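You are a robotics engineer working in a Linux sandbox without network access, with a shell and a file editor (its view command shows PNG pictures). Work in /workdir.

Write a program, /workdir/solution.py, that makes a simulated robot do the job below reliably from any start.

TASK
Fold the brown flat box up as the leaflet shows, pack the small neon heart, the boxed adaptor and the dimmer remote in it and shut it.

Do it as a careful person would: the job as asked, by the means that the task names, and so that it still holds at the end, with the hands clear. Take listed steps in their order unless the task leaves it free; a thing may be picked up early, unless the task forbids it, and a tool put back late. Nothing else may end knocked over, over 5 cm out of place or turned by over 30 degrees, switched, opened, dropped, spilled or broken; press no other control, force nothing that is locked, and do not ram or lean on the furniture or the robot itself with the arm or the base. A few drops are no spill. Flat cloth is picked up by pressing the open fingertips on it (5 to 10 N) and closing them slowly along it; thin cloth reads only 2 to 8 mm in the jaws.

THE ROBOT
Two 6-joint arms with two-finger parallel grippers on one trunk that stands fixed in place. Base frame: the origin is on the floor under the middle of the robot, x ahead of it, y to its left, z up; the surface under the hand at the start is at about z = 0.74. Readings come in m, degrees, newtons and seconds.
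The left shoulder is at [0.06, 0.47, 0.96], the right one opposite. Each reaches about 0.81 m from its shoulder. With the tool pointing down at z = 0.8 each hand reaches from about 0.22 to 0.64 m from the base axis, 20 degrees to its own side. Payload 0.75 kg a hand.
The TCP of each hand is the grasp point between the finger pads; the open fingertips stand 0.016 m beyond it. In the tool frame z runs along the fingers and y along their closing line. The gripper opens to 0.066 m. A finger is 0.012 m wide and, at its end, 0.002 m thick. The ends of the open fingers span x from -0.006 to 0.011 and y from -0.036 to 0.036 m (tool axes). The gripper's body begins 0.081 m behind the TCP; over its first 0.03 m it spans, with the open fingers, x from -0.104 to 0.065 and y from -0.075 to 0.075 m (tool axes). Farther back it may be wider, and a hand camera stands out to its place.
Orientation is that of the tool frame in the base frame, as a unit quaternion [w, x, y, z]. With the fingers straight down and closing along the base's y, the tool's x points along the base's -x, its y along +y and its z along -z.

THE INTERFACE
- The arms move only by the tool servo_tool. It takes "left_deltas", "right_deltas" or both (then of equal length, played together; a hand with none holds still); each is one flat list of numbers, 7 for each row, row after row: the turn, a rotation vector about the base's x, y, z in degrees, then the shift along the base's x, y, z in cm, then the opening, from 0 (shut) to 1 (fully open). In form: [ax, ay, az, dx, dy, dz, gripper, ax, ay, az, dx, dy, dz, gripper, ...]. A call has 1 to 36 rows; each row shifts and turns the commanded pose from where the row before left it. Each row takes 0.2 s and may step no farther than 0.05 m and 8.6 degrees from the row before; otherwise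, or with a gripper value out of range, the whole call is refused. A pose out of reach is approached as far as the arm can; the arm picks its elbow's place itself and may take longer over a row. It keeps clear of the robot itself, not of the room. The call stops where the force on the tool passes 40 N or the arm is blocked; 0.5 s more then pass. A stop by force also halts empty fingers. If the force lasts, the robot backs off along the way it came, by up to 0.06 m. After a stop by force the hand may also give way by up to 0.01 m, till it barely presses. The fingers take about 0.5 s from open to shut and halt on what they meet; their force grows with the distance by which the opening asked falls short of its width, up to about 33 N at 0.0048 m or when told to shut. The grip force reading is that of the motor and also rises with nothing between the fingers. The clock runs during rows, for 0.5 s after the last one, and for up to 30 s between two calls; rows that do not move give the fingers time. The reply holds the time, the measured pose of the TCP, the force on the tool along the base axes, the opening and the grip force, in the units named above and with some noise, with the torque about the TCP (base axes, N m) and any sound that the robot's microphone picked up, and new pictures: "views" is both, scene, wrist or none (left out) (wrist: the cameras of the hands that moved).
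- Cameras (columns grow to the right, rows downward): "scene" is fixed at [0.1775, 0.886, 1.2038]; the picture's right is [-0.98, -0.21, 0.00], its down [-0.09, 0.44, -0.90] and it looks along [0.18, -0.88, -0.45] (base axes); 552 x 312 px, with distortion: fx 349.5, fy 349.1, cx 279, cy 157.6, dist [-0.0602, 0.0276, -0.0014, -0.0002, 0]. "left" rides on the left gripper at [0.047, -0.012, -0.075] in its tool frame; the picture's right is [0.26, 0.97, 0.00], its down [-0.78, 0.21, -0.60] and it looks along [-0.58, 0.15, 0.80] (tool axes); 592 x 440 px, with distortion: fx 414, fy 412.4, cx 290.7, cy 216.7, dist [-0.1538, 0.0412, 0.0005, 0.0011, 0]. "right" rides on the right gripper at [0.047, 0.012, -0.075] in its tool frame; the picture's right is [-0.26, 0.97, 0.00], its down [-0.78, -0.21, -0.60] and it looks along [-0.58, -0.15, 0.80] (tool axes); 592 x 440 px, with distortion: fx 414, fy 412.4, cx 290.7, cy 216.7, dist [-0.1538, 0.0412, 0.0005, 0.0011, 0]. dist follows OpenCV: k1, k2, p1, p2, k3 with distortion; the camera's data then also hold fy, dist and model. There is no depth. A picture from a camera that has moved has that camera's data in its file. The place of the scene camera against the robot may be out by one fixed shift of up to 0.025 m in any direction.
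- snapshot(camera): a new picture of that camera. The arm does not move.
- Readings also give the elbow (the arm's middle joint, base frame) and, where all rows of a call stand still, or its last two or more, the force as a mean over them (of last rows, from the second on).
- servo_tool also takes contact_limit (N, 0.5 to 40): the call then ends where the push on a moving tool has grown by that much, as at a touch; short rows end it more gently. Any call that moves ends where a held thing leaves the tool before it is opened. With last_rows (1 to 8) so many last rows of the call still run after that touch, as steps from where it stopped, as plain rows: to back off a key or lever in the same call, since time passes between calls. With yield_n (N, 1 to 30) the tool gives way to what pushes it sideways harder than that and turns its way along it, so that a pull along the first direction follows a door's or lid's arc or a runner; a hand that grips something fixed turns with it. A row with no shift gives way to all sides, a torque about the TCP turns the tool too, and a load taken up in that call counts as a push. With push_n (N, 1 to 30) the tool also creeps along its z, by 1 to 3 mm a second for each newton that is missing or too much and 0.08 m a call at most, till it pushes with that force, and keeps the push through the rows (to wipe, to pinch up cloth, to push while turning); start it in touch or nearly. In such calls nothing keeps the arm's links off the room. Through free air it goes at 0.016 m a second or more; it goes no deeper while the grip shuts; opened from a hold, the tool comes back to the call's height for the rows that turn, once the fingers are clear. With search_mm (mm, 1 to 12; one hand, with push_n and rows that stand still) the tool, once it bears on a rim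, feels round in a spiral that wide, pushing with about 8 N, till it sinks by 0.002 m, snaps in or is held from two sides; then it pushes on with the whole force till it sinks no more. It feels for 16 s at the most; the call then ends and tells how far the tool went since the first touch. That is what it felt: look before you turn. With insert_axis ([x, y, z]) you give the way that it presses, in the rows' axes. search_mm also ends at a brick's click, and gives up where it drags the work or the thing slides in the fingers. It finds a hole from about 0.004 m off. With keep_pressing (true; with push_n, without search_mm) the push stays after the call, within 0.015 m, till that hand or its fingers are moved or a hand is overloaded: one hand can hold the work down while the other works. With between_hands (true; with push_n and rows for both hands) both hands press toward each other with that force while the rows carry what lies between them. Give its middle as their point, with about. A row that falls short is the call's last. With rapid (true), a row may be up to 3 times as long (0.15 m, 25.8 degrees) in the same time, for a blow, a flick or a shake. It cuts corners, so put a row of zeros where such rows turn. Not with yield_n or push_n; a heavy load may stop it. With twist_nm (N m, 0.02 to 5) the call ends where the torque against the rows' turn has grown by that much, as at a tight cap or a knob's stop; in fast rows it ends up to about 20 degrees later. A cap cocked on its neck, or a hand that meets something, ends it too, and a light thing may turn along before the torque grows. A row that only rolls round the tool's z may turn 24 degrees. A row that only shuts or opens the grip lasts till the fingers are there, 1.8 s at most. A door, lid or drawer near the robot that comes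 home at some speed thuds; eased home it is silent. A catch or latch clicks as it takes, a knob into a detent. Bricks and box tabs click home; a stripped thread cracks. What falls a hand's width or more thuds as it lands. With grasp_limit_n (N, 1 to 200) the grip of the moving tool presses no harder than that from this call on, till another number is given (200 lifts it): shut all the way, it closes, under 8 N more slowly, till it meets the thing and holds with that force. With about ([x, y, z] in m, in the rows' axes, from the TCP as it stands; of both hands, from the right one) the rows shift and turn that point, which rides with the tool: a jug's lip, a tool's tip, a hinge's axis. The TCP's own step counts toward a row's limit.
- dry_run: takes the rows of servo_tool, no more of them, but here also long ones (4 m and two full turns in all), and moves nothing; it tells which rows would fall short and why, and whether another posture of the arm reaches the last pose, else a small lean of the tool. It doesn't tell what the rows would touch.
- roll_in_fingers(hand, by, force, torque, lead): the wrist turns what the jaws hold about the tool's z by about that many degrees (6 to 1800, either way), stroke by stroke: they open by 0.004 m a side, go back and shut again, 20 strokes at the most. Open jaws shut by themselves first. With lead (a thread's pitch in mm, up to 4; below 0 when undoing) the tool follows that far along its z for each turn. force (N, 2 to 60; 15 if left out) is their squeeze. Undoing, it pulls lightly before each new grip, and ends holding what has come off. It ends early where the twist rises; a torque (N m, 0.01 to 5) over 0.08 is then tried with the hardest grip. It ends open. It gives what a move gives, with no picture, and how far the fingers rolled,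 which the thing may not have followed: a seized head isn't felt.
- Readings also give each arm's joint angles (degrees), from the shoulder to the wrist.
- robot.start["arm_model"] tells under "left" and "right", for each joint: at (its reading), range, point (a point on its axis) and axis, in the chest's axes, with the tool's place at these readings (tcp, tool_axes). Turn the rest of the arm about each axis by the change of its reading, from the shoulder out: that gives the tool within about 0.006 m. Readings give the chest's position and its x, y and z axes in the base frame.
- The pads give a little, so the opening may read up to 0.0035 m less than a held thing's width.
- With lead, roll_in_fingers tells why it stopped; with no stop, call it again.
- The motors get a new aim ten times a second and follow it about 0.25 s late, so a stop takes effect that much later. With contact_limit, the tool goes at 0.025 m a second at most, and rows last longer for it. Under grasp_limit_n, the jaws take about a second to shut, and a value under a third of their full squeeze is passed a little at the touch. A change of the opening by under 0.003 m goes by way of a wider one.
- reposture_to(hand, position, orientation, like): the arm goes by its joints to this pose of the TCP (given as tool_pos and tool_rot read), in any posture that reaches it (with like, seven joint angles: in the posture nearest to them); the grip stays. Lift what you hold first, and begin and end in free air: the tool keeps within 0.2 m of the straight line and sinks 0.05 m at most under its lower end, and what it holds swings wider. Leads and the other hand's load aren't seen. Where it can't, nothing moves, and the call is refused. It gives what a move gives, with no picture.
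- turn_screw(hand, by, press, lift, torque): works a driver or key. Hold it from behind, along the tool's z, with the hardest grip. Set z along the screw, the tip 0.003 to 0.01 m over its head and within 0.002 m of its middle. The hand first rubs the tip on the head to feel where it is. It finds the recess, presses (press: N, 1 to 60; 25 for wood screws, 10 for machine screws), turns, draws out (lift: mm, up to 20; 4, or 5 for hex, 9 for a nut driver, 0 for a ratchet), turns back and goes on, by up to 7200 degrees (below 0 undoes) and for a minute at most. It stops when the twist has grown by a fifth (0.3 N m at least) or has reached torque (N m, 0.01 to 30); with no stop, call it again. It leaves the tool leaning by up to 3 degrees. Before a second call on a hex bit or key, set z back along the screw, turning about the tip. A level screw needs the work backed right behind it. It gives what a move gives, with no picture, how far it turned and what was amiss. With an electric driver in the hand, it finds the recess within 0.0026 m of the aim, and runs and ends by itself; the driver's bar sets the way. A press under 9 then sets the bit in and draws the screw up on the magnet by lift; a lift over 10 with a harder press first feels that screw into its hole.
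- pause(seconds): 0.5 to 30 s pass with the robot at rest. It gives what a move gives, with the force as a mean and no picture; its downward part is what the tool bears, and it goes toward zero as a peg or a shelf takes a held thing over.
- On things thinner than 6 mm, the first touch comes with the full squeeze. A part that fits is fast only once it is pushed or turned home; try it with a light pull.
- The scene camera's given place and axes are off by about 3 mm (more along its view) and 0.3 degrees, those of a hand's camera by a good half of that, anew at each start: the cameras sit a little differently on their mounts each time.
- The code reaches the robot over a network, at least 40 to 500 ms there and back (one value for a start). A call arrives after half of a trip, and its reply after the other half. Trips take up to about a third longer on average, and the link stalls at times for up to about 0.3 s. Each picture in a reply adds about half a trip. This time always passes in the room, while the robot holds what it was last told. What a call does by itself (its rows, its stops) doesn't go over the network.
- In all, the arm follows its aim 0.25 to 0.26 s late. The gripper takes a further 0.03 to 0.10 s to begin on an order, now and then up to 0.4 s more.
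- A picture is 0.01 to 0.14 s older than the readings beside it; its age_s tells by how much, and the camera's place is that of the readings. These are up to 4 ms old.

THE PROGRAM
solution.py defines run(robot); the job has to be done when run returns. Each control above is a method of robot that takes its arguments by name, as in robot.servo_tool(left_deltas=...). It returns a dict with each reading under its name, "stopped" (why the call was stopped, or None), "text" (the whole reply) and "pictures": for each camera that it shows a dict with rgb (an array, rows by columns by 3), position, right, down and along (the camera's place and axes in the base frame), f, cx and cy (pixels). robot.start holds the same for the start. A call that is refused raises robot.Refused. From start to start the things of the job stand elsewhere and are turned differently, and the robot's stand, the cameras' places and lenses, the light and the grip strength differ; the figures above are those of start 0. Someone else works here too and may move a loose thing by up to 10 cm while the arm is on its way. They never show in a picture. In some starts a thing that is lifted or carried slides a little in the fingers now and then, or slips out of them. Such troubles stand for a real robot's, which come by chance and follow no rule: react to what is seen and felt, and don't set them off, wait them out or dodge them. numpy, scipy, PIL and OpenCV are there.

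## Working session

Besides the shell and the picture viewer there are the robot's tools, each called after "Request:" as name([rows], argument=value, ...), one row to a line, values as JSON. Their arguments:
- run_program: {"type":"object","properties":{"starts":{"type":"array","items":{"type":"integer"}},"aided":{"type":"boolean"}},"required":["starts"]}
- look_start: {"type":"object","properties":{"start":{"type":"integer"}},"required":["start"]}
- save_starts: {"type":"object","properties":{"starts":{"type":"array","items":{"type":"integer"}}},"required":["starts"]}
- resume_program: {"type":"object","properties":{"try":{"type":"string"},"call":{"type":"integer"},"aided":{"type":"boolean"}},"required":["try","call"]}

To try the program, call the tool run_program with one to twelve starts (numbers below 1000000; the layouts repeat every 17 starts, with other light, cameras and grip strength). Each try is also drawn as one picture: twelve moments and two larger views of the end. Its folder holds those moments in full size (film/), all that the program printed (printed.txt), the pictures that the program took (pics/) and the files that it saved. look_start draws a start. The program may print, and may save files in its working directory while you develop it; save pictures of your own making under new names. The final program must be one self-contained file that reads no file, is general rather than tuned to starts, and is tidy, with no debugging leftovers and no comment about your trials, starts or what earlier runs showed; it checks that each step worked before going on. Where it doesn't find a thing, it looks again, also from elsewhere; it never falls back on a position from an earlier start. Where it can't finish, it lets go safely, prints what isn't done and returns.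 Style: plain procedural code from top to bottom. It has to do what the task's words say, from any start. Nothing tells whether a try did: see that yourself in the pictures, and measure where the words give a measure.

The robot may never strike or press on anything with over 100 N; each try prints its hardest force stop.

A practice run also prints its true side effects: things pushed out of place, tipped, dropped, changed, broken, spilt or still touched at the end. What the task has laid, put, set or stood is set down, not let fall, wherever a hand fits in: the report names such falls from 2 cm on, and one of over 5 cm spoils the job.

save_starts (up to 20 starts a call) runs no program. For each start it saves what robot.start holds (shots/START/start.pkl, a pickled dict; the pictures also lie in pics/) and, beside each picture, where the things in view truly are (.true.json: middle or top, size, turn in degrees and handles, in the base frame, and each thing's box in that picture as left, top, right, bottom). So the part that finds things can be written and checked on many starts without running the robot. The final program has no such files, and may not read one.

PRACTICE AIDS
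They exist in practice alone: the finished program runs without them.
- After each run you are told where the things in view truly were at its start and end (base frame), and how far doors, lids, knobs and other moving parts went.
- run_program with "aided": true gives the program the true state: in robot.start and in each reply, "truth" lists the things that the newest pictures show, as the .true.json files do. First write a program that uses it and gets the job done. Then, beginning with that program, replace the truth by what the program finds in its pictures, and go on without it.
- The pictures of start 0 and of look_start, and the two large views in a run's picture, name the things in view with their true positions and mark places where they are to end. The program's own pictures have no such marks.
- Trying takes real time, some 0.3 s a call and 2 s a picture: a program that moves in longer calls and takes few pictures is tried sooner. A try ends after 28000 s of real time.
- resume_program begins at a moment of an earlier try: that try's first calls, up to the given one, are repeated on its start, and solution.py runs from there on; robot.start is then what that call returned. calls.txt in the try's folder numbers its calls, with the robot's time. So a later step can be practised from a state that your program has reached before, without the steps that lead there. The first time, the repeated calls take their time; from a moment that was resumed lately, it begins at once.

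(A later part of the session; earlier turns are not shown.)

```bash
mkdir -p /workdir/dev; cd /workdir; cat > dev/base.py <<'EOF'
import numpy as np, cv2, pickle
from scipy.spatial.transform import Rotation as Rot
np.set_printoptions(precision=4, suppress=True, linewidth=160)
DOWN = np.array([[-1., 0, 0], [0, 1, 0], [0, 0, -1]])
S = {}
def rot(axis, deg):
    a = np.array(axis, float)
    return Rot.from_rotvec(a / np.linalg.norm(a) * np.radians(deg)).as_matrix()
def pose(r, h):
    q = r[h + '_tool_rot']
    return np.array(r[h + '_tool_pos']), Rot.from_quat([q[1], q[2], q[3], q[0]]).as_matrix()
def begin(robot):
    S['robot'] = robot; S['r'] = robot.start; S['log'] = []
    S['g'] = {h: min(1., robot.start[h + '_gripper_width'] / 0.066) for h in ('left', 'right')}
def rows_to(h, p, R, g=None, step=0.04, turn=7., n=None):
    p0, R0 = pose(S['r'], h)
    p = p0 if p is None else np.array(p); R = R0 if R is None else R
    rv = np.degrees(Rot.from_matrix(R @ R0.T).as_rotvec())
    n = n or max(1, int(np.ceil(max(np.linalg.norm(p - p0) / step, np.linalg.norm(rv) / turn))))
    if g is not None: S['g'][h] = g
    return (list(rv / n) + list((p - p0) * 100 / n) + [S['g'][h]]) * n
def go(h, p, R, g=None, views=None, step=0.04, turn=7., **k):
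    a = {h + '_deltas': [float(x) for x in rows_to(h, p, R, g, step, turn)]}
    if views: a['views'] = views
    r = S['robot'].servo_tool(**a, **k); S['r'] = r; S['log'].append(r)
    q, Q = pose(r, h)
    print(h, 'at', q, 'err', None if p is None else (q - p) * 1000, None if R is None else np.degrees(Rot.from_matrix(Q @ R.T).as_rotvec()), 'F', r[h + '_force'], r['stopped'])
    return r
def dump():
    pickle.dump(S['log'], open('log.pkl', 'wb'))
EOF
cat > dev/e1.py <<'EOF'
def run(robot):
    begin(robot)
    print([a for a in dir(robot)])
    r = go('left', [0.36, 0.25, 1.05], rot([0,1,0], -25) @ DOWN, views='both')
    print(r['text']); print(r.keys())
    r = go('left', [0.46, 0.36, 0.98], rot([0,1,0], -25) @ DOWN, views='wrist')
    r = go('left', [0.46, 0.20, 0.98], rot([0,1,0], -25) @ DOWN, views='wrist')
    r = go('left', [0.46, 0.20, 0.90], rot([0,1,0], -25) @ DOWN, views='wrist')
    r = go('left', [0.46, 0.34, 0.90], rot([0,1,0], -25) @ DOWN, views='wrist')
    r = go('left', [0.30, 0.2, 1.08], rot([0,1,0], 25) @ DOWN, views='both')
    r = go('left', [0.30, 0.3, 1.0], rot([0,1,0], 25) @ DOWN, views='wrist')
    r = go('left', [0.30, 0.05, 1.0], rot([0,1,0], 25) @ DOWN, views='wrist')
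    r = go('left', [0.30, 0.1, 0.9], rot([0,1,0], 25) @ DOWN, views='both', g=0)
    r = go('right', [0.30, -0.15, 1.05], rot([0,1,0], 20) @ DOWN, views='both')
    dump()
EOF
cat dev/base.py dev/e1.py > solution.py
```

```text
(no output)
```

Request:
run_program(starts=[1], aided=true)

```text
start 1: the program ran to its end; ended at 16 s after 10 calls; force stops 0; side effects: none; picture: runs/003_start1/film.png
truly, at the start (base frame, m): brown flat box middle [0.327, 0.14, 0.741], turned -3.0 degrees; small neon heart middle [0.603, -0.098, 0.749], turned -126.0 degrees; brown flat box inside top [0.327, 0.142, 0.743], turned -3.0 degrees; boxed adaptor middle [0.449, -0.095, 0.752], turned -95.0 degrees; dimmer remote middle [0.349, -0.185, 0.748], turned 143.0 degrees; brown flat box right back ear middle [0.455, 0.241, 0.741], turned to 0.0 degrees (shut 90.0, open 0.0); brown flat box back wall middle [0.332, 0.248, 0.741], turned to -0.0 degrees (shut 90.0, open 0.0); brown flat box right side middle [0.45, 0.134, 0.741], turned to 0.0 degrees (shut 90.0, open 0.0); brown flat box right lid wing middle [0.45, 0.349, 0.741], turned to 0.0 degrees (shut 90.0, open 0.0); brown flat box lid middle [0.338, 0.351, 0.741], turned to 0.0 degrees (shut 90.0, open 0.0); brown flat box inner wall middle [0.318, -0.027, 0.741], turned to -0.0 degrees (shut 90.0, open 0.0); brown flat box wall top middle [0.319, 0.002, 0.741], turned to -0.0 degrees (shut 90.0, open 0.0); brown flat box left back ear middle [0.209, 0.254, 0.741], turned to 0.0 degrees (shut 90.0, open 0.0); brown flat box front wall middle [0.321, 0.032, 0.741], turned to -0.0 degrees (shut 90.0, open 0.0); brown flat box right front ear middle [0.444, 0.026, 0.741], turned to -0.0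 degrees (shut 90.0, open 0.0); leaflet middle [0.683, 0.296, 0.873], turned -94.0 degrees
truly, at the end (base frame, m): brown flat box middle [0.327, 0.14, 0.741], turned -3.0 degrees; small neon heart middle [0.603, -0.098, 0.749], turned -126.0 degrees; brown flat box inside top [0.327, 0.142, 0.743], turned -3.0 degrees; boxed adaptor middle [0.449, -0.095, 0.752], turned -95.0 degrees; dimmer remote middle [0.349, -0.185, 0.748], turned 143.0 degrees; brown flat box front wall middle [0.321, 0.032, 0.741], turned to -0.0 degrees (shut 90.0, open 0.0); brown flat box wall top middle [0.319, 0.002, 0.741], turned to -0.0 degrees (shut 90.0, open 0.0); brown flat box left side middle [0.204, 0.147, 0.741], turned to -0.0 degrees (shut 90.0, open 0.0); brown flat box left front ear middle [0.198, 0.039, 0.741], turned to -0.0 degrees (shut 90.0, open 0.0); brown flat box inner wall middle [0.318, -0.027, 0.741], turned to -0.0 degrees (shut 90.0, open 0.0); brown flat box back wall middle [0.332, 0.248, 0.741], turned to -0.0 degrees (shut 90.0, open 0.0); brown flat box right side middle [0.45, 0.134, 0.741], turned to 0.0 degrees (shut 90.0, open 0.0); brown flat box right front ear middle [0.444, 0.026, 0.741], turned to -0.0 degrees (shut 90.0, open 0.0); brown flat box left back ear middle [0.209, 0.254, 0.741], turned to 0.0 degrees (shut 90.0, open 0.0); brown flat box right back ear middle [0.455, 0.241, 0.741], turned to 0.0 degrees (shut 90.0, open 0.0); brown flat box lid middle [0.338, 0.351, 0.741], turned to 0.0 degrees (shut 90.0, open 0.0)
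truly, parts that move: brown flat box right back ear turns from 90 (shut) to 0 (open) degrees: 0 at the start, 0 to 0 on the way, 0 at the end; brown flat box back wall turns from 90 (shut) to 0 (open) degrees: -0 at the start, -0 to -0 on the way, -0 at the end; brown flat box right side turns from 90 (shut) to 0 (open) degrees: 0 at the start, 0 to 0 on the way, 0 at the end; brown flat box right lid wing turns from 90 (shut) to 0 (open) degrees: 0 at the start, 0 to 0 on the way, 0 at the end; brown flat box lid turns from 90 (shut) to 0 (open) degrees: 0 at the start, 0 to 0 on the way, 0 at the end; brown flat box inner wall turns from 90 (shut) to 0 (open) degrees: -0 at the start, -0 to -0 on the way, -0 at the end; brown flat box wall top turns from 90 (shut) to 0 (open) degrees: -0 at the start, -0 to -0 on the way, -0 at the end; brown flat box left back ear turns from 90 (shut) to 0 (open) degrees: 0 at the start, 0 to 0 on the way, 0 at the end
 '__init__', '__init_subclass__', '__le__', '__lt__', '__module__', '__ne__', '__new__', '__reduce__', '__reduce_ex__', '__repr__', '__setattr__', '__sizeof__', '__static_attributes__', '__str__', '__subclasshook__', '__weakref__', '_answer', '_n', 'start']
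left at [0.3635 0.2482 1.0489] err [ 3.5 -1.8 -1.1] [-0.0127  0.2903 -0.4722] F [2.8, -1.0, 1.1] None
clock: 1.4
left_tool_pos: [0.3635, 0.2482, 1.0489]
left_tool_rot: [0.214, 0.004, 0.977, -0.001]
left_force: [2.8, -1.0, 1.1]
left_ft_torque: [0.0, 0.03, -0.01]
left_gripper_width: 0.0659
left_finger_force: 0.0
left_joint angles: [45.2, -8.6, 0.0, 105.3, -18.8, 66.4, 49.8]
left_elbow: [0.07, 0.4598, 1.2661]
right_tool_pos: [0.3243, -0.1392, 1.0044]
right_tool_rot: [-0.007, -0.003, 1.0, -0.009]
right_force: [0.4, 0.2, -0.3]
right_ft_torque: [0.05, -0.01, 0.01]
right_gripper_width: 0.0659
right_finger_force: 0.0
right_joint angles: [51.3, 13.9, 0.0, 82.4, 0.0, 85.0, 51.0]
right_elbow: [0.1412, -0.369, 1.237]
left joints allow a turn about the tool's z of: [220.0, -120.0]
chest position: [0.0001, 0.0001, 0.96]
chest axes: [[1.0, 0.0, 0.0], [0.0, 1.0, 0.0], [0.0, 0.0, 1.0]]
dict_keys(['stopped', 'text', 'clock', 'left_tool_pos', 'left_tool_rot', 'left_force', 'left_ft_torque', 'left_gripper_width', 'left_finger_force', 'left_joint angles', 'left_elbow', 'right_tool_pos', 'right_tool_rot', 'right_force', 'right_ft_torque', 'right_gripper_width', 'right_finger_force', 'right_joint angles', 'right_elbow', "left joints allow a turn about the tool's z of", 'chest position', 'chest axes', 'truth', 'pictures'])
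left at [0.4565 0.3612 0.9842] err [-3.5  1.2  4.2] [-0.2111 -0.5425  0.4228] F [-0.7, -0.5, 0.5] None
left at [0.4578 0.2055 0.973 ] err [-2.2  5.5 -7. ] [ 0.4101  0.4023 -0.2612] F [-2.6, 1.8, -0.4] None
left at [0.4645 0.1992 0.9075] err [ 4.5 -0.8  7.5] [-0.2734 -0.6542  0.1742] F [1.2, -0.1, 0.6] None
left at [0.4588 0.3368 0.8948] err [-1.2 -3.2 -5.2] [-0.0496  0.7625  0.2237] F [2.9, -2.3, -0.8] None
left at [0.3014 0.2001 1.084 ] err [1.4 0.1 4. ] [ 0.2237 -0.8745 -0.0496] F [-3.6, 2.4, -2.5] None
left at [0.3007 0.2969 1.0007] err [ 0.7 -3.1  0.7] [0.211  0.766  0.4226] F [3.5, -1.9, 0.3] None
left at [0.2975 0.0539 0.9938] err [-2.5  3.9 -6.2] [ 0.0375 -0.7625 -0.3603] F [-2.8, 4.7, -1.4] None
left at [0.301  0.0978 0.8961] err [ 1.  -2.2 -3.9] [0.7454 0.8776 0.1867] F [3.9, -4.0, -0.9] None
right at [ 0.3    -0.1504  1.0494] err [ 0.  -0.4 -0.6] [ 0.1461 -0.5481 -0.491 ] F [-3.7, -3.5, -1.1] None
```

```bash
cd /workdir; ls runs/003_start1 runs/003_start1/*/; cat runs/003_start1/calls.txt | cut -c1-200; cat > dev/m.py <<'EOF'
import sys
from PIL import Image, ImageDraw
# montage: m.py out cols scale files...
out,cols,sc=sys.argv[1],int(sys.argv[2]),float(sys.argv[3]);fs=sys.argv[4:]
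ims=[Image.open(f).convert('RGB') for f in fs]
ims=[i.resize((int(i.width*sc),int(i.height*sc)),Image.LANCZOS) for i in ims]
w=max(i.width for i in ims);h=max(i.height for i in ims)
W=Image.new('RGB',(w*cols,h*((len(ims)+cols-1)//cols)))
for k,i in enumerate(ims):
    ImageDraw.Draw(i).text((3,3),'/'.join(fs[k].split('/')[-3::2]),fill=(255,255,0))
    W.paste(i,((k%cols)*w,(k//cols)*h))
W.save(out)
EOF
python3 -c "
from PIL import Image
W=Image.new('RGB',(1776,1320))
for k,n in enumerate([2,3,4,5]):
    i=Image.open(f'runs/003_start1/pics/00{n}_left.png').rotate(180).resize((888,660),Image.LANCZOS)
    W.paste(i,((k%2)*888,(k//2)*660))
W.save('tmp/a.png')
"
```

```text
runs/003_start1:
calls.txt
film
film.png
log.pkl
pics
printed.txt
solution.py

runs/003_start1/film/:
00_0s.png
01_1s.png
02_1s.png
03_7s.png
04_7s.png
05_10s.png
06_10s.png
07_15s.png
08_15s.png
09_16s.png
10_16s.png
11_16s.png

runs/003_start1/pics/:
000_left.json
000_left.png
000_right.json
000_right.png
000_scene.json
000_scene.png
001_left.json
001_left.png
001_scene.json
001_scene.png
002_left.json
002_left.png
003_left.json
003_left.png
004_left.json
004_left.png
005_left.json
005_left.png
007_left.json
007_left.png
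007_scene.json
007_scene.png
008_left.json
008_left.png
009_left.json
009_left.png
010_left.json
010_left.png
010_scene.json
010_scene.png
011_right.json
011_right.png
011_scene.json
011_scene.png
1 1.4 s servo_tool
2 3.2 s servo_tool
3 4.9 s servo_tool
4 6.0 s servo_tool
5 7.5 s servo_tool
6 9.8 s servo_tool
7 11.3 s servo_tool
8 13.4 s servo_tool
9 14.7 s servo_tool
10 16.1 s servo_tool
```

View /workdir/tmp/a.png

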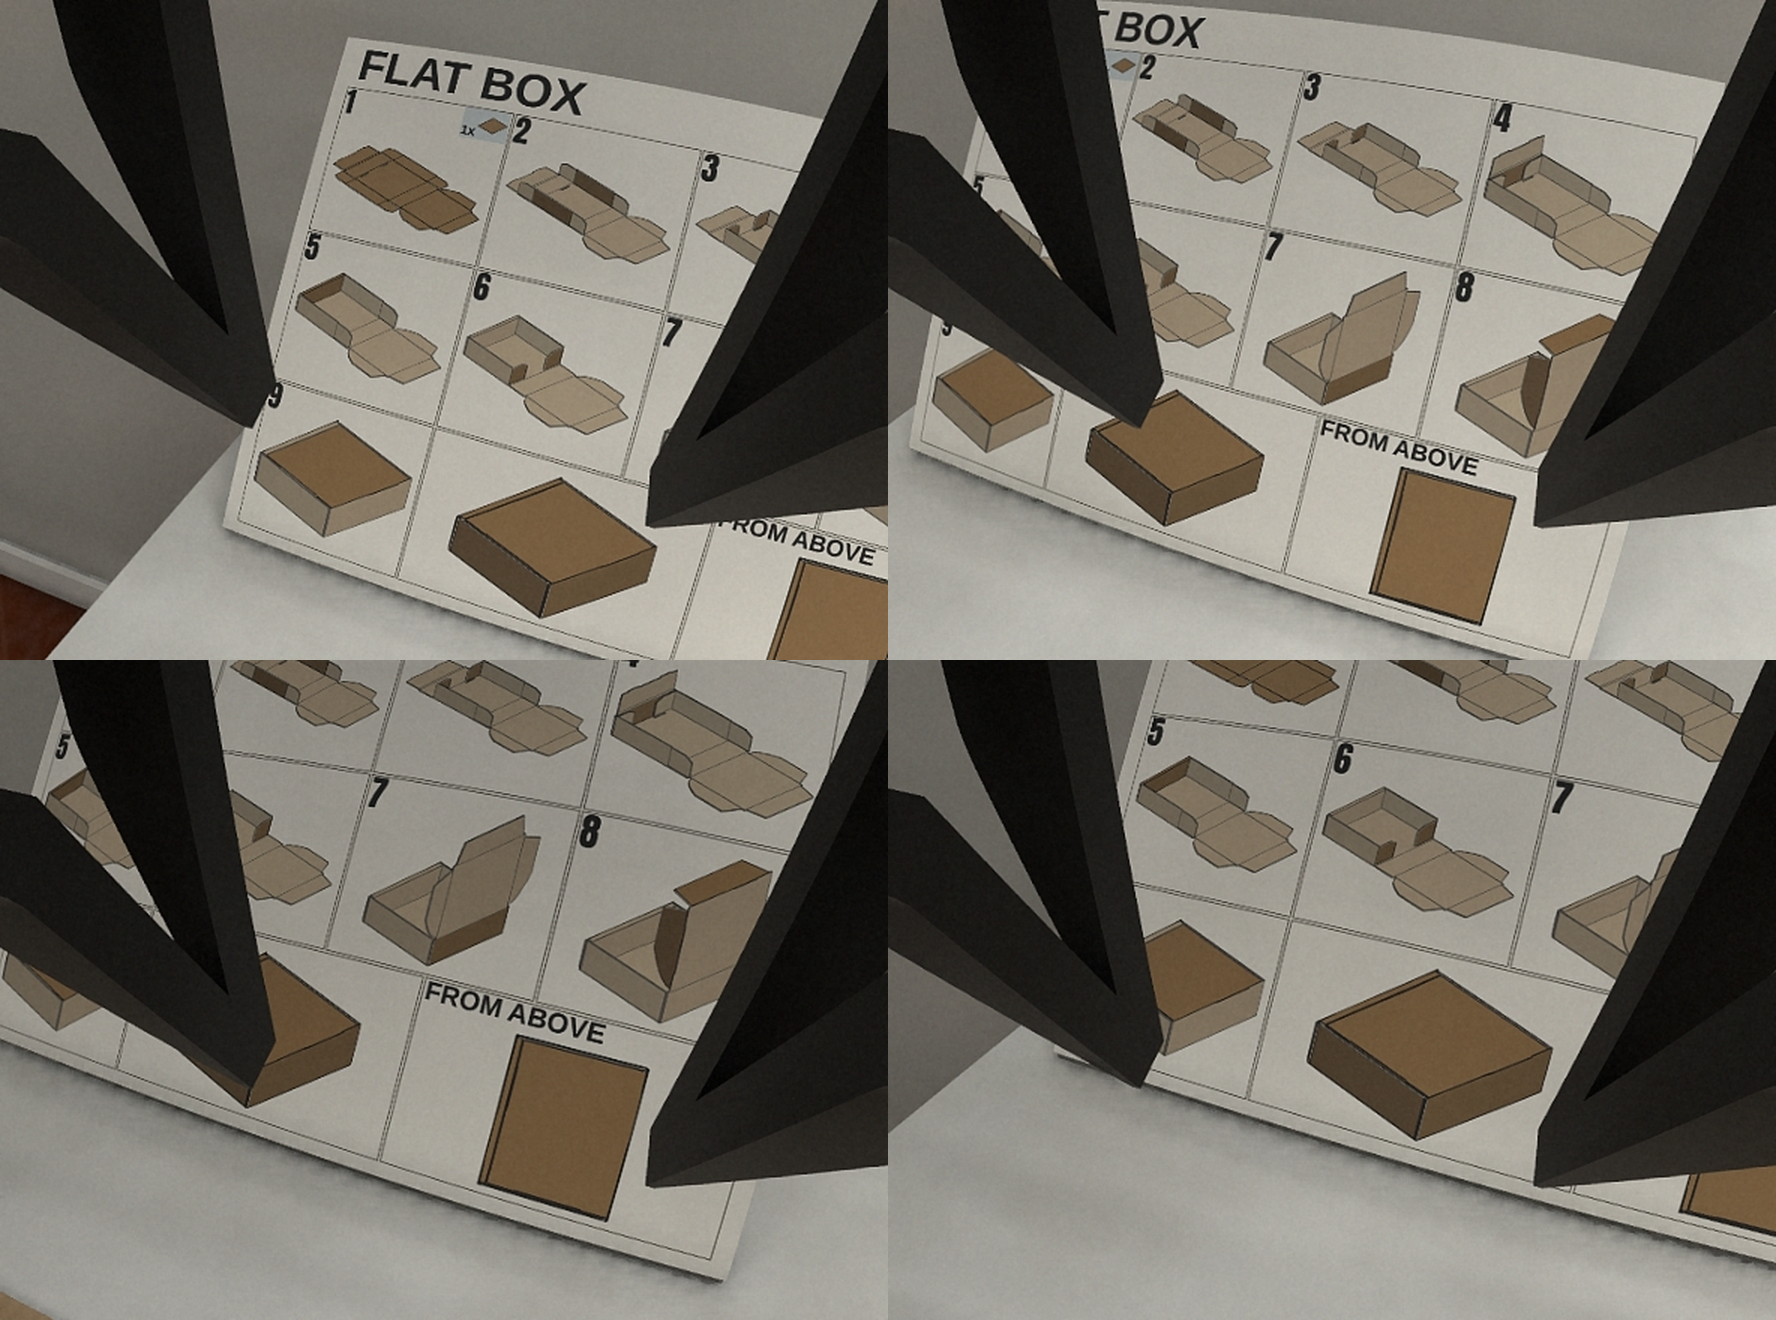

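```bash
cd /workdir; python3 dev/m.py tmp/a.png 3 1 runs/003_start1/pics/0{07,08,09,10}_left.png runs/003_start1/pics/011_right.png runs/003_start1/pics/010_scene.png
```

```text
(no output)
```

View /workdir/tmp/a.png

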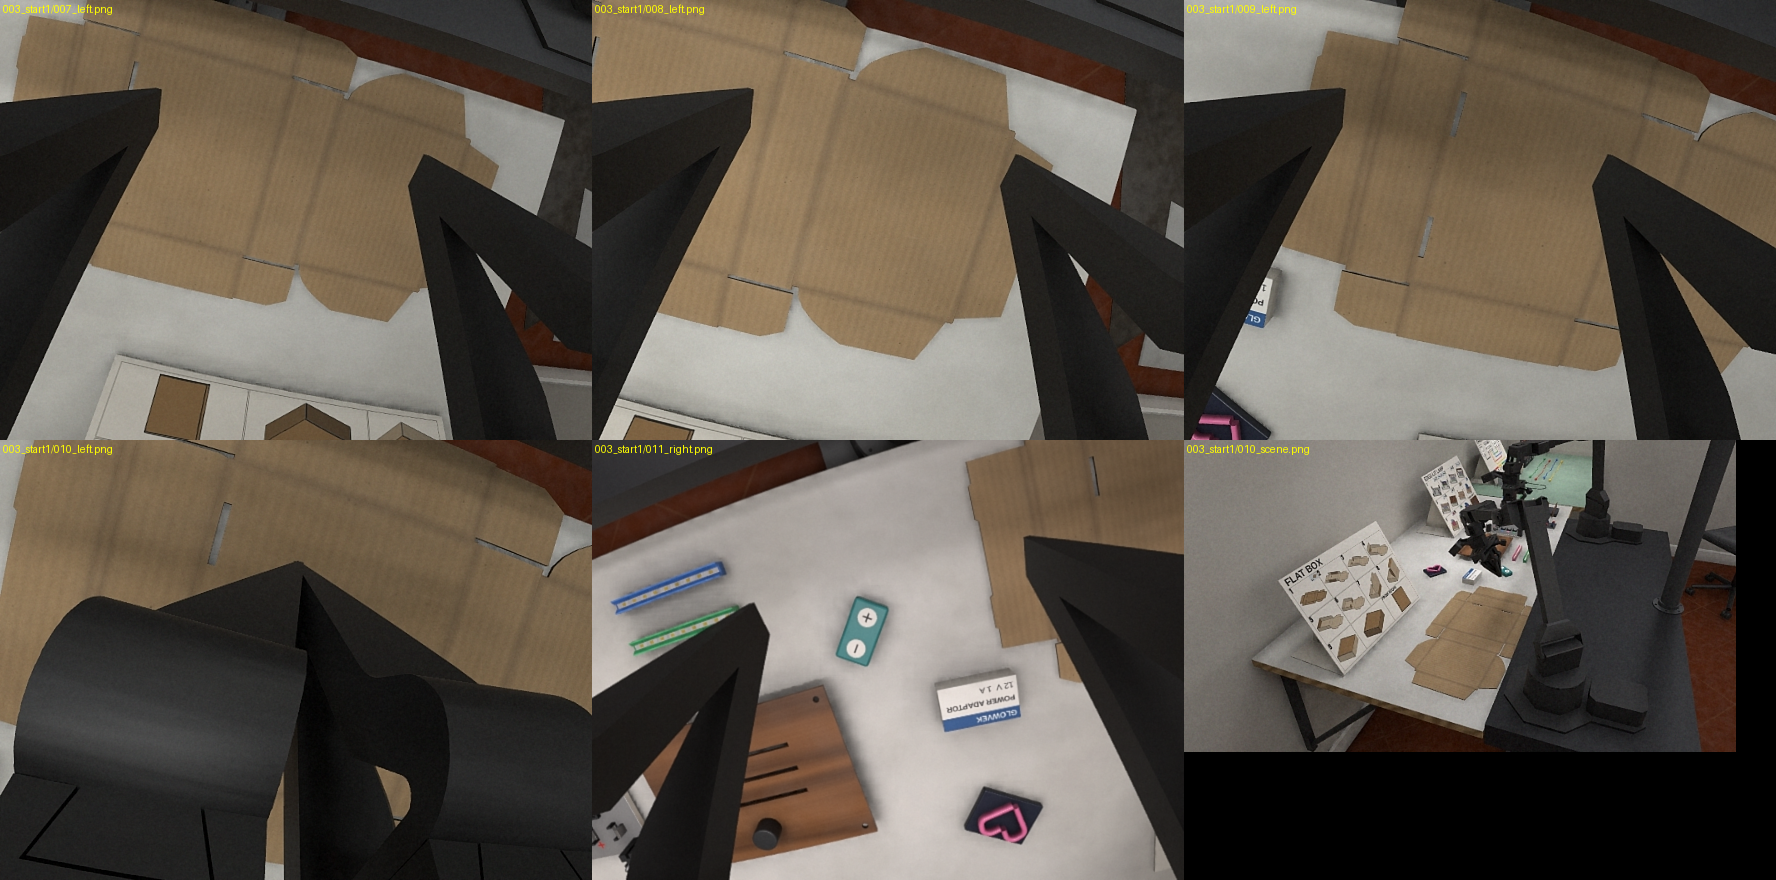

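View /workdir/runs/003_start1/film.png

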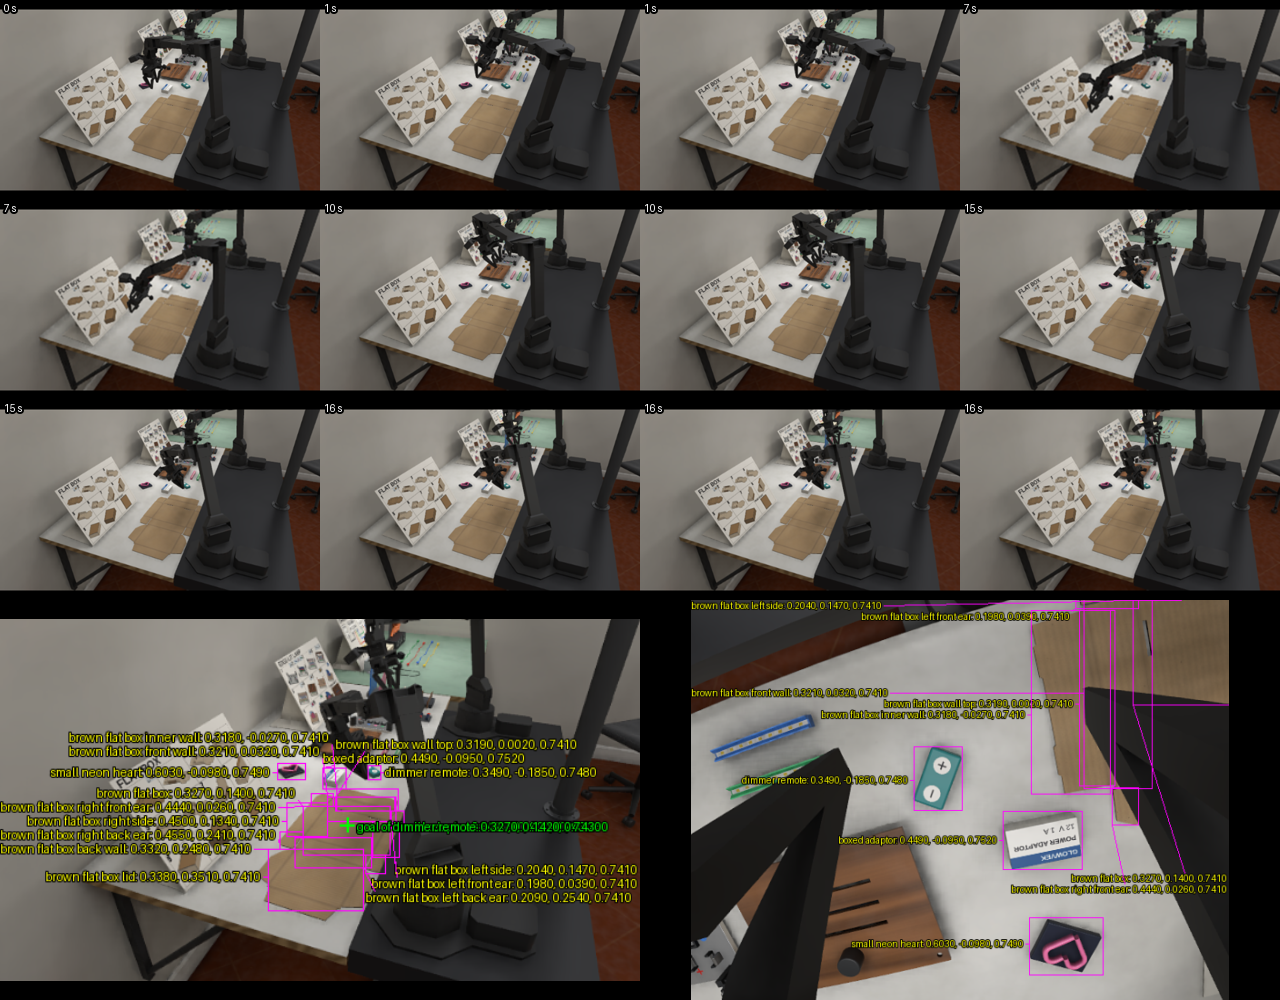

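```bash
cd /workdir; cat > dev/e2.py <<'EOF'
def run(robot):
    begin(robot)
    C={h:pose(robot.start,h) for h in ('left','right')}
    def mv(h,p,R,views='wrist',g=1.0):
        p0,R0=C[h]; p=np.array(p)
        rv = np.degrees(Rot.from_matrix(R @ R0.T).as_rotvec())
        n = max(1, int(np.ceil(max(np.linalg.norm(p - p0) / 0.04, np.linalg.norm(rv) / 7))))
        rows=(list(rv / n) + list((p - p0) * 100 / n) + [g]) * n + [0]*6+[g]
        r=robot.servo_tool(**{h+'_deltas':[float(x) for x in rows]},views=views); S['log'].append(r); r['cmd']=(h,p,R)
        C[h]=(p,R); q,Q=pose(r,h)
        print(h,q,'err',(q-p)*1000,np.degrees(Rot.from_matrix(Q @ R.T).as_rotvec()),r[h+'_force'],r['stopped'])
    print(robot.dry_run(left_deltas=[0,0,0,1,0,0,1]))
    mv('right',[0.35,-0.3,1.05],DOWN,'none')
    for (x,y,z,t,yaw) in [(0.36,0.2,1.1,30,0),(0.36,0.35,1.0,30,0),(0.36,0.35,0.92,30,0),(0.44,0.35,0.87,30,0),(0.28,0.35,0.87,30,0),(0.28,0.2,0.87,30,0),(0.44,0.2,0.87,30,0),(0.44,0.03,0.87,30,0),(0.28,0.03,0.87,30,0),(0.36,0.03,0.95,30,0),
                          (0.25,0.1,0.9,0,0),(0.25,0.3,0.9,0,0),(0.36,0.3,0.95,0,-90),(0.36,0.15,0.9,0,-90),(0.36,0.15,0.82,0,-90),(0.36,0.2,0.82,-30,-90),(0.36,0.2,0.82,0,-45),(0.36,0.2,0.82,0,0),(0.36,0.2,0.9,0,45),(0.36,0.2,0.9,0,90)]:
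        mv('left',[x,y,z],rot([0,0,1],yaw)@rot([0,1,0],t)@DOWN)
    mv('left',[0.3,0.4,1.05],DOWN,'none')
    for (x,y,z,t,yaw) in [(0.36,0.05,1.0,30,0),(0.36,0.05,0.9,30,0),(0.28,0.05,0.9,0,0),(0.36,-0.05,0.9,0,45),(0.36,-0.05,0.9,0,90),(0.36,-0.05,0.82,0,90),(0.36,-0.05,0.82,-30,90),(0.36,0.1,0.9,20,90),(0.36,0.1,0.9,0,-45)]:
        mv('right',[x,y,z],rot([0,0,1],yaw)@rot([0,1,0],t)@DOWN)
    dump()
EOF
cat dev/base.py dev/e2.py > solution.py
```

```text
(no output)
```

Request:
run_program(starts=[4])

```text
start 4: the program ran to its end; ended at 67 s after 32 calls; force stops 0; side effects: none; picture: runs/004_start4/film.png
truly, at the start (base frame, m): brown flat box middle [0.391, 0.135, 0.741], turned -10.0 degrees; small neon heart middle [0.578, -0.184, 0.749], turned 95.0 degrees; brown flat box inside top [0.391, 0.137, 0.743], turned -10.0 degrees; boxed adaptor middle [0.445, -0.15, 0.752], turned -106.0 degrees; dimmer remote middle [0.322, -0.143, 0.748], turned -102.0 degrees; slotted deck middle [0.475, -0.35, 0.773], turned -90.0 degrees; brown flat box left side middle [0.27, 0.156, 0.741], turned to 0.0 degrees (shut 90.0, open 0.0); pink light bar middle [0.34, -0.355, 0.749], turned -90.0 degrees; deck rest middle [0.475, -0.35, 0.75], turned -90.0 degrees; brown flat box left front ear middle [0.252, 0.05, 0.741], turned to -0.0 degrees (shut 90.0, open 0.0); brown flat box front wall middle [0.373, 0.028, 0.741], turned to -0.0 degrees (shut 90.0, open 0.0); green light bar middle [0.295, -0.355, 0.749], turned -90.0 degrees; brown flat box wall top middle [0.368, -0.001, 0.741], turned to -0.0 degrees (shut 90.0, open 0.0); brown flat box left back ear middle [0.288, 0.262, 0.741], turned to 0.0 degrees (shut 90.0, open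 0.0); brown flat box back wall middle [0.409, 0.242, 0.741], turned to -0.0 degrees (shut 90.0, open 0.0); blue light bar middle [0.25, -0.355, 0.749], turned -90.0 degrees
truly, at the end (base frame, m): brown flat box middle [0.391, 0.135, 0.741], turned -10.0 degrees; small neon heart middle [0.578, -0.184, 0.749], turned 95.0 degrees; brown flat box inside top [0.391, 0.137, 0.743], turned -10.0 degrees; boxed adaptor middle [0.445, -0.15, 0.752], turned -106.0 degrees; dimmer remote middle [0.322, -0.143, 0.748], turned -102.0 degrees; brown flat box wall top middle [0.368, -0.001, 0.741], turned to -0.0 degrees (shut 90.0, open 0.0); brown flat box inner wall middle [0.363, -0.03, 0.741], turned to -0.0 degrees (shut 90.0, open 0.0); brown flat box front wall middle [0.373, 0.028, 0.741], turned to -0.0 degrees (shut 90.0, open 0.0); brown flat box left front ear middle [0.252, 0.05, 0.741], turned to -0.0 degrees (shut 90.0, open 0.0); brown flat box right front ear middle [0.494, 0.009, 0.741], turned to -0.0 degrees (shut 90.0, open 0.0); brown flat box left side middle [0.27, 0.156, 0.741], turned to 0.0 degrees (shut 90.0, open 0.0); brown flat box right side middle [0.512, 0.115, 0.741], turned to 0.0 degrees (shut 90.0, open 0.0); brown flat box back wall middle [0.409, 0.242, 0.741], turned to -0.0 degrees (shut 90.0, open 0.0); brown flat box left back ear middle [0.288, 0.262, 0.741], turned to 0.0 degrees (shut 90.0, open 0.0); brown flat box left lid wing middle [0.316, 0.366, 0.741], turned to 0.0 degrees (shut 90.0, open 0.0); brown flat box right back ear middle [0.53, 0.221, 0.741], turned to 0.0 degrees (shut 90.0, open 0.0)
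truly, parts that move: brown flat box left side turns from 90 (shut) to 0 (open) degrees: 0 at the start, 0 to 0 on the way, 0 at the end; brown flat box left front ear turns from 90 (shut) to 0 (open) degrees: -0 at the start, -0 to -0 on the way, -0 at the end; brown flat box front wall turns from 90 (shut) to 0 (open) degrees: -0 at the start, -0 to -0 on the way, -0 at the end; brown flat box wall top turns from 90 (shut) to 0 (open) degrees: -0 at the start, -0 to -0 on the way, -0 at the end; brown flat box left back ear turns from 90 (shut) to 0 (open) degrees: 0 at the start, 0 to 0 on the way, 0 at the end; brown flat box back wall turns from 90 (shut) to 0 (open) degrees: -0 at the start, -0 to -0 on the way, -0 at the end; brown flat box lid turns from 90 (shut) to 0 (open) degrees: 0 at the start, 0 to 0 on the way, 0 at the end; brown flat box left lid wing turns from 90 (shut) to 0 (open) degrees: 0 at the start, 0 to 0 on the way, 0 at the end
1] err [-4.3  0.6 -0.9] [-0.2135 -1.9831  0.5319] [-2.3, 2.4, 0.3] None
left [0.4343 0.1985 0.8682] err [-5.7 -1.5 -1.8] [-0.1245 -1.3994  0.8638] [-5.1, 3.1, 0.6] None
left [0.4357 0.099  0.8559] err [ -4.3  69.  -14.1] [ 0.4507 -0.927   0.3538] [0.8, -0.8, -0.1] None
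left [0.2719 0.1034 0.8562] err [ -8.1  73.4 -13.8] [ 1.2548 -0.8161  0.2568] [-0.2, 0.4, -3.5] None
left [0.354  0.0956 0.9471] err [-6.  65.6 -2.9] [-0.1325 -1.6216  0.3916] [-4.7, 3.8, -0.9] None
left [0.2469 0.1674 0.8983] err [-3.1 67.4 -1.7] [-0.3438 -1.4896  0.    ] [3.1, -3.2, -0.9] None
left [0.247  0.3617 0.9053] err [-3.  61.7  5.3] [-0.8021 -1.9478  0.    ] [2.1, -1.4, -0.8] None
left [0.3521 0.3646 0.9488] err [-7.9 64.6 -1.2] [-2.0256  2.1876 -0.    ] [-2.1, 0.3, -1.4] None
left [0.3538 0.2183 0.8993] err [-6.2 68.3 -0.7] [-1.4585  2.1067 -0.1621] [-1.9, 2.8, -0.3] None
left [0.3578 0.2154 0.8235] err [-2.2 65.4  3.5] [-2.1067  1.4585  0.4862] [0.7, -0.2, 1.2] None
left [0.3548 0.265  0.8182] err [-5.2 65.  -1.8] [-1.6902  2.0775 -0.3888] [2.5, -1.0, -1.6] None
left [0.353  0.2701 0.8204] err [-7.  70.1  0.4] [-2.1076  0.0044  0.1836] [-2.3, 1.8, 0.9] None
left [0.3555 0.2683 0.82  ] err [-4.5 68.3  0. ] [-1.0312 -1.6041 -0.1146] [0.1, 0.3, 0.0] None
left [0.3536 0.2697 0.892 ] err [-6.4 69.7 -8. ] [ 2.3698 -0.6308 -0.0776] [0.1, -0.2, -2.2] None
left [0.3541 0.2693 0.8983] err [-5.9 69.3 -1.7] [ 3.4837 -0.243  -0.162 ] [-3.1, 3.2, -1.2] None
left [0.2954 0.4632 1.0461] err [-4.6 63.2 -3.9] [-1.2604 -0.6875  0.2292] [-1.0, -0.5, -2.9] None
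right [ 0.3569 -0.0541  1.0133] err [  -3.1 -104.1   13.3] [-0.3108 -9.0212 -0.2731] [-2.7, -3.2, 0.0] None
right [ 0.3558 -0.0535  0.9053] err [  -4.2 -103.5    5.3] [-0.9025 -8.4365 -0.7084] [4.4, 3.6, 0.2] None
right [ 0.2775 -0.0542  0.9073] err [  -2.5 -104.2    7.3] [-0.9177 -8.6038  0.3442] [2.0, 4.4, 0.1] None
right [ 0.3553 -0.1544  0.9107] err [  -4.7 -104.4   10.7] [ 6.3503 -5.4397 -0.2019] [2.4, 2.7, -0.5] None
right [ 0.3526 -0.1555  0.9143] err [  -7.4 -105.5   14.3] [9.0827 1.4597 0.1622] [-3.2, -2.1, -0.1] None
right [ 0.3559 -0.1537  0.8389] err [  -4.1 -103.7   18.9] [9.5741 1.1359 0.0811] [0.3, 0.1, 1.3] None
right [ 0.355  -0.1531  0.834 ] err [  -5.  -103.1   14. ] [9.0728 1.4253 0.6338] [1.2, 1.2, -0.7] None
right [ 0.3581 -0.0063  0.9111] err [  -1.9 -106.3   11.1] [ 8.7154  1.4757 -0.5073] [-1.8, -2.5, -0.6] None
right [ 0.3581 -0.0059  0.9009] err [  -1.9 -105.9    0.9] [-8.4086 -6.2058  0.0081] [2.4, 3.7, -0.4] None
```

```bash
cd /workdir; cat runs/*_start4/printed.txt
```

```text
{'stopped': None, 'text': 'every row is in reach', 'every row is in reach': '', 'pictures': {}}
right [ 0.3512 -0.2979  1.0493] err [ 1.2  2.1 -0.7] [ 0.      0.1146 -0.1146] [3.9, 2.0, 1.1] None
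left [0.357  0.1958 1.0966] err [-3.  -4.2 -3.4] [ 0.0969 -1.8719  0.8045] [-5.1, 3.4, -2.6] None
left [0.3566 0.3459 0.9959] err [-3.4 -4.1 -4.1] [-0.3753 -1.1774  0.812 ] [4.4, -0.8, 1.1] None
left [0.3565 0.346  0.9232] err [-3.5 -4.   3.2] [-0.7076 -2.3443  0.9014] [0.7, -0.5, 1.9] None
left [0.4325 0.3455 0.8695] err [-7.5 -4.5 -0.5] [-0.5161 -1.6216  0.7318] [-4.7, 0.6, -0.3] None
left [0.2789 0.3475 0.8707] err [-1.1 -2.5  0.7] [-0.4647 -1.6216  0.4806] [4.0, -0.6, -0.6] None
left [0.2757 0.2006 0.8691] err [-4.3  0.6 -0.9] [-0.2135 -1.9831  0.5319] [-2.3, 2.4, 0.3] None
left [0.4343 0.1985 0.8682] err [-5.7 -1.5 -1.8] [-0.1245 -1.3994  0.8638] [-5.1, 3.1, 0.6] None
left [0.4357 0.099  0.8559] err [ -4.3  69.  -14.1] [ 0.4507 -0.927   0.3538] [0.8, -0.8, -0.1] None
left [0.2719 0.1034 0.8562] err [ -8.1  73.4 -13.8] [ 1.2548 -0.8161  0.2568] [-0.2, 0.4, -3.5] None
left [0.354  0.0956 0.9471] err [-6.  65.6 -2.9] [-0.1325 -1.6216  0.3916] [-4.7, 3.8, -0.9] None
left [0.2469 0.1674 0.8983] err [-3.1 67.4 -1.7] [-0.3438 -1.4896  0.    ] [3.1, -3.2, -0.9] None
left [0.247  0.3617 0.9053] err [-3.  61.7  5.3] [-0.8021 -1.9478  0.    ] [2.1, -1.4, -0.8] None
left [0.3521 0.3646 0.9488] err [-7.9 64.6 -1.2] [-2.0256  2.1876 -0.    ] [-2.1, 0.3, -1.4] None
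left [0.3538 0.2183 0.8993] err [-6.2 68.3 -0.7] [-1.4585  2.1067 -0.1621] [-1.9, 2.8, -0.3] None
left [0.3578 0.2154 0.8235] err [-2.2 65.4  3.5] [-2.1067  1.4585  0.4862] [0.7, -0.2, 1.2] None
left [0.3548 0.265  0.8182] err [-5.2 65.  -1.8] [-1.6902  2.0775 -0.3888] [2.5, -1.0, -1.6] None
left [0.353  0.2701 0.8204] err [-7.  70.1  0.4] [-2.1076  0.0044  0.1836] [-2.3, 1.8, 0.9] None
left [0.3555 0.2683 0.82  ] err [-4.5 68.3  0. ] [-1.0312 -1.6041 -0.1146] [0.1, 0.3, 0.0] None
left [0.3536 0.2697 0.892 ] err [-6.4 69.7 -8. ] [ 2.3698 -0.6308 -0.0776] [0.1, -0.2, -2.2] None
left [0.3541 0.2693 0.8983] err [-5.9 69.3 -1.7] [ 3.4837 -0.243  -0.162 ] [-3.1, 3.2, -1.2] None
left [0.2954 0.4632 1.0461] err [-4.6 63.2 -3.9] [-1.2604 -0.6875  0.2292] [-1.0, -0.5, -2.9] None
right [ 0.3569 -0.0541  1.0133] err [  -3.1 -104.1   13.3] [-0.3108 -9.0212 -0.2731] [-2.7, -3.2, 0.0] None
right [ 0.3558 -0.0535  0.9053] err [  -4.2 -103.5    5.3] [-0.9025 -8.4365 -0.7084] [4.4, 3.6, 0.2] None
right [ 0.2775 -0.0542  0.9073] err [  -2.5 -104.2    7.3] [-0.9177 -8.6038  0.3442] [2.0, 4.4, 0.1] None
right [ 0.3553 -0.1544  0.9107] err [  -4.7 -104.4   10.7] [ 6.3503 -5.4397 -0.2019] [2.4, 2.7, -0.5] None
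right [ 0.3526 -0.1555  0.9143] err [  -7.4 -105.5   14.3] [9.0827 1.4597 0.1622] [-3.2, -2.1, -0.1] None
right [ 0.3559 -0.1537  0.8389] err [  -4.1 -103.7   18.9] [9.5741 1.1359 0.0811] [0.3, 0.1, 1.3] None
right [ 0.355  -0.1531  0.834 ] err [  -5.  -103.1   14. ] [9.0728 1.4253 0.6338] [1.2, 1.2, -0.7] None
right [ 0.3581 -0.0063  0.9111] err [  -1.9 -106.3   11.1] [ 8.7154  1.4757 -0.5073] [-1.8, -2.5, -0.6] None
right [ 0.3581 -0.0059  0.9009] err [  -1.9 -105.9    0.9] [-8.4086 -6.2058  0.0081] [2.4, 3.7, -0.4] None
```

```bash
cd /workdir; python3 -c "
import pickle
L=pickle.load(open('runs/004_start4/log.pkl','rb'))
std=set(L[0].keys())
for i,r in enumerate(L):
    ex=[l for l in r['text'].split('\n') if l.split(':')[0] not in std and 'allow a turn' not in l]
    h=r['cmd'][0]
    print(i,r['clock'],h,r[h+'_joint angles'],ex)
"; ls runs/004_start4/pics/*.png | wc -l;  python3 dev/m.py tmp/a.png 4 0.75 $(ls runs/004_start4/pics/*_left.png | sed -n 2,17p)
```

```text
0 1.6 right [30.5, -3.9, 0.0, 96.7, 0.1, 87.3, 30.6] []
1 3.3 left [34.9, 26.0, 0.0, 50.6, 19.7, 125.3, 44.0] ['left hand out of reach, approached as far as the arm can: row 5 (row 5: joint 5 at its end (1 is at the shoulder); short by 0.006 m and 2.0 degrees)']
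2 5.3 left [17.2, 11.8, 0.0, 91.8, 9.1, 103.7, 17.9] []
3 6.6 left [17.2, 15.7, 0.0, 100.5, 8.8, 90.1, 15.7] []
4 8.1 left [14.6, 33.3, 0.0, 83.0, 7.7, 91.2, 13.4] []
5 9.8 left [20.9, 10.1, 0.0, 121.4, 10.8, 75.4, 16.0] []
6 11.6 left [40.9, 21.2, 0.0, 103.9, 18.7, 77.3, 33.5] []
7 13.3 left [29.8, 45.0, 0.0, 61.7, 14.5, 98.1, 29.5] []
8 15.0 left [38.2, 70.5, 0.0, 14.5, 19.6, 117.4, 44.2] ['left hand out of reach, approached as far as the arm can: row 4 (row 4: joint 2 at its end (1 is at the shoulder); short by 0.034 m and 0.0 degrees)']
9 17.1 left [50.1, 34.5, 0.0, 83.9, 21.5, 82.7, 43.8] []
10 18.6 left [43.8, 40.6, 0.0, 54.5, 20.2, 105.2, 45.9] []
11 20.6 left [59.0, 6.7, 0.0, 114.0, -1.3, 58.4, 59.6] []
12 22.5 left [30.3, -19.9, 0.0, 141.6, -0.2, 56.3, 30.3] []
13 26.0 left [18.2, -4.0, 0.0, 116.5, 2.7, 69.0, -72.8] []
14 27.8 left [39.3, 12.8, 0.0, 105.1, 2.7, 62.9, -52.1] []
15 29.3 left [39.3, 21.1, 0.0, 109.5, 3.3, 49.3, -52.5] []
16 31.2 left [18.3, 16.4, 0.0, 127.6, 52.4, 40.1, -113.9] []
17 33.8 left [33.3, 15.8, 0.0, 119.3, 2.5, 43.9, -13.3] []
18 36.1 left [34.4, 15.9, 0.0, 119.2, -0.2, 43.0, 34.3] []
19 38.5 left [35.7, 8.3, 0.0, 113.2, -2.6, 59.4, 81.9] []
20 40.8 left [36.0, 8.4, 0.0, 111.7, -3.3, 61.7, 127.4] []
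21 44.3 left [0.5, -23.8, 0.0, 116.2, 1.3, 86.9, 0.8] []
22 46.5 right [48.5, 53.4, 0.0, 15.5, 18.8, 124.1, 57.6] ['right hand out of reach, approached as far as the arm can: row 7 (row 7: joint 5 at its end (1 is at the shoulder); short by 0.026 m and 2.0 degrees)']
23 48.1 right [48.5, 46.8, 0.0, 49.1, 15.9, 98.8, 49.8] []
24 50.0 right [65.9, 24.3, 0.0, 86.0, -8.9, 67.3, 68.8] []
25 52.4 right [46.7, 14.3, 0.0, 100.9, 0.5, 56.5, 1.6] []
26 54.8 right [43.5, 15.4, 0.0, 98.6, 8.7, 61.2, -50.5] []
27 56.3 right [43.4, 22.7, 0.0, 103.7, 10.3, 48.3, -53.2] []
28 58.3 right [32.5, 20.9, 0.0, 119.1, 64.8, 36.9, -110.6] []
29 61.5 right [58.9, 63.1, 0.0, 14.5, -4.8, 112.9, -32.4] []
30 66.5 right [60.7, 49.1, 0.0, 43.6, -9.5, 91.6, 105.7] []
32
```

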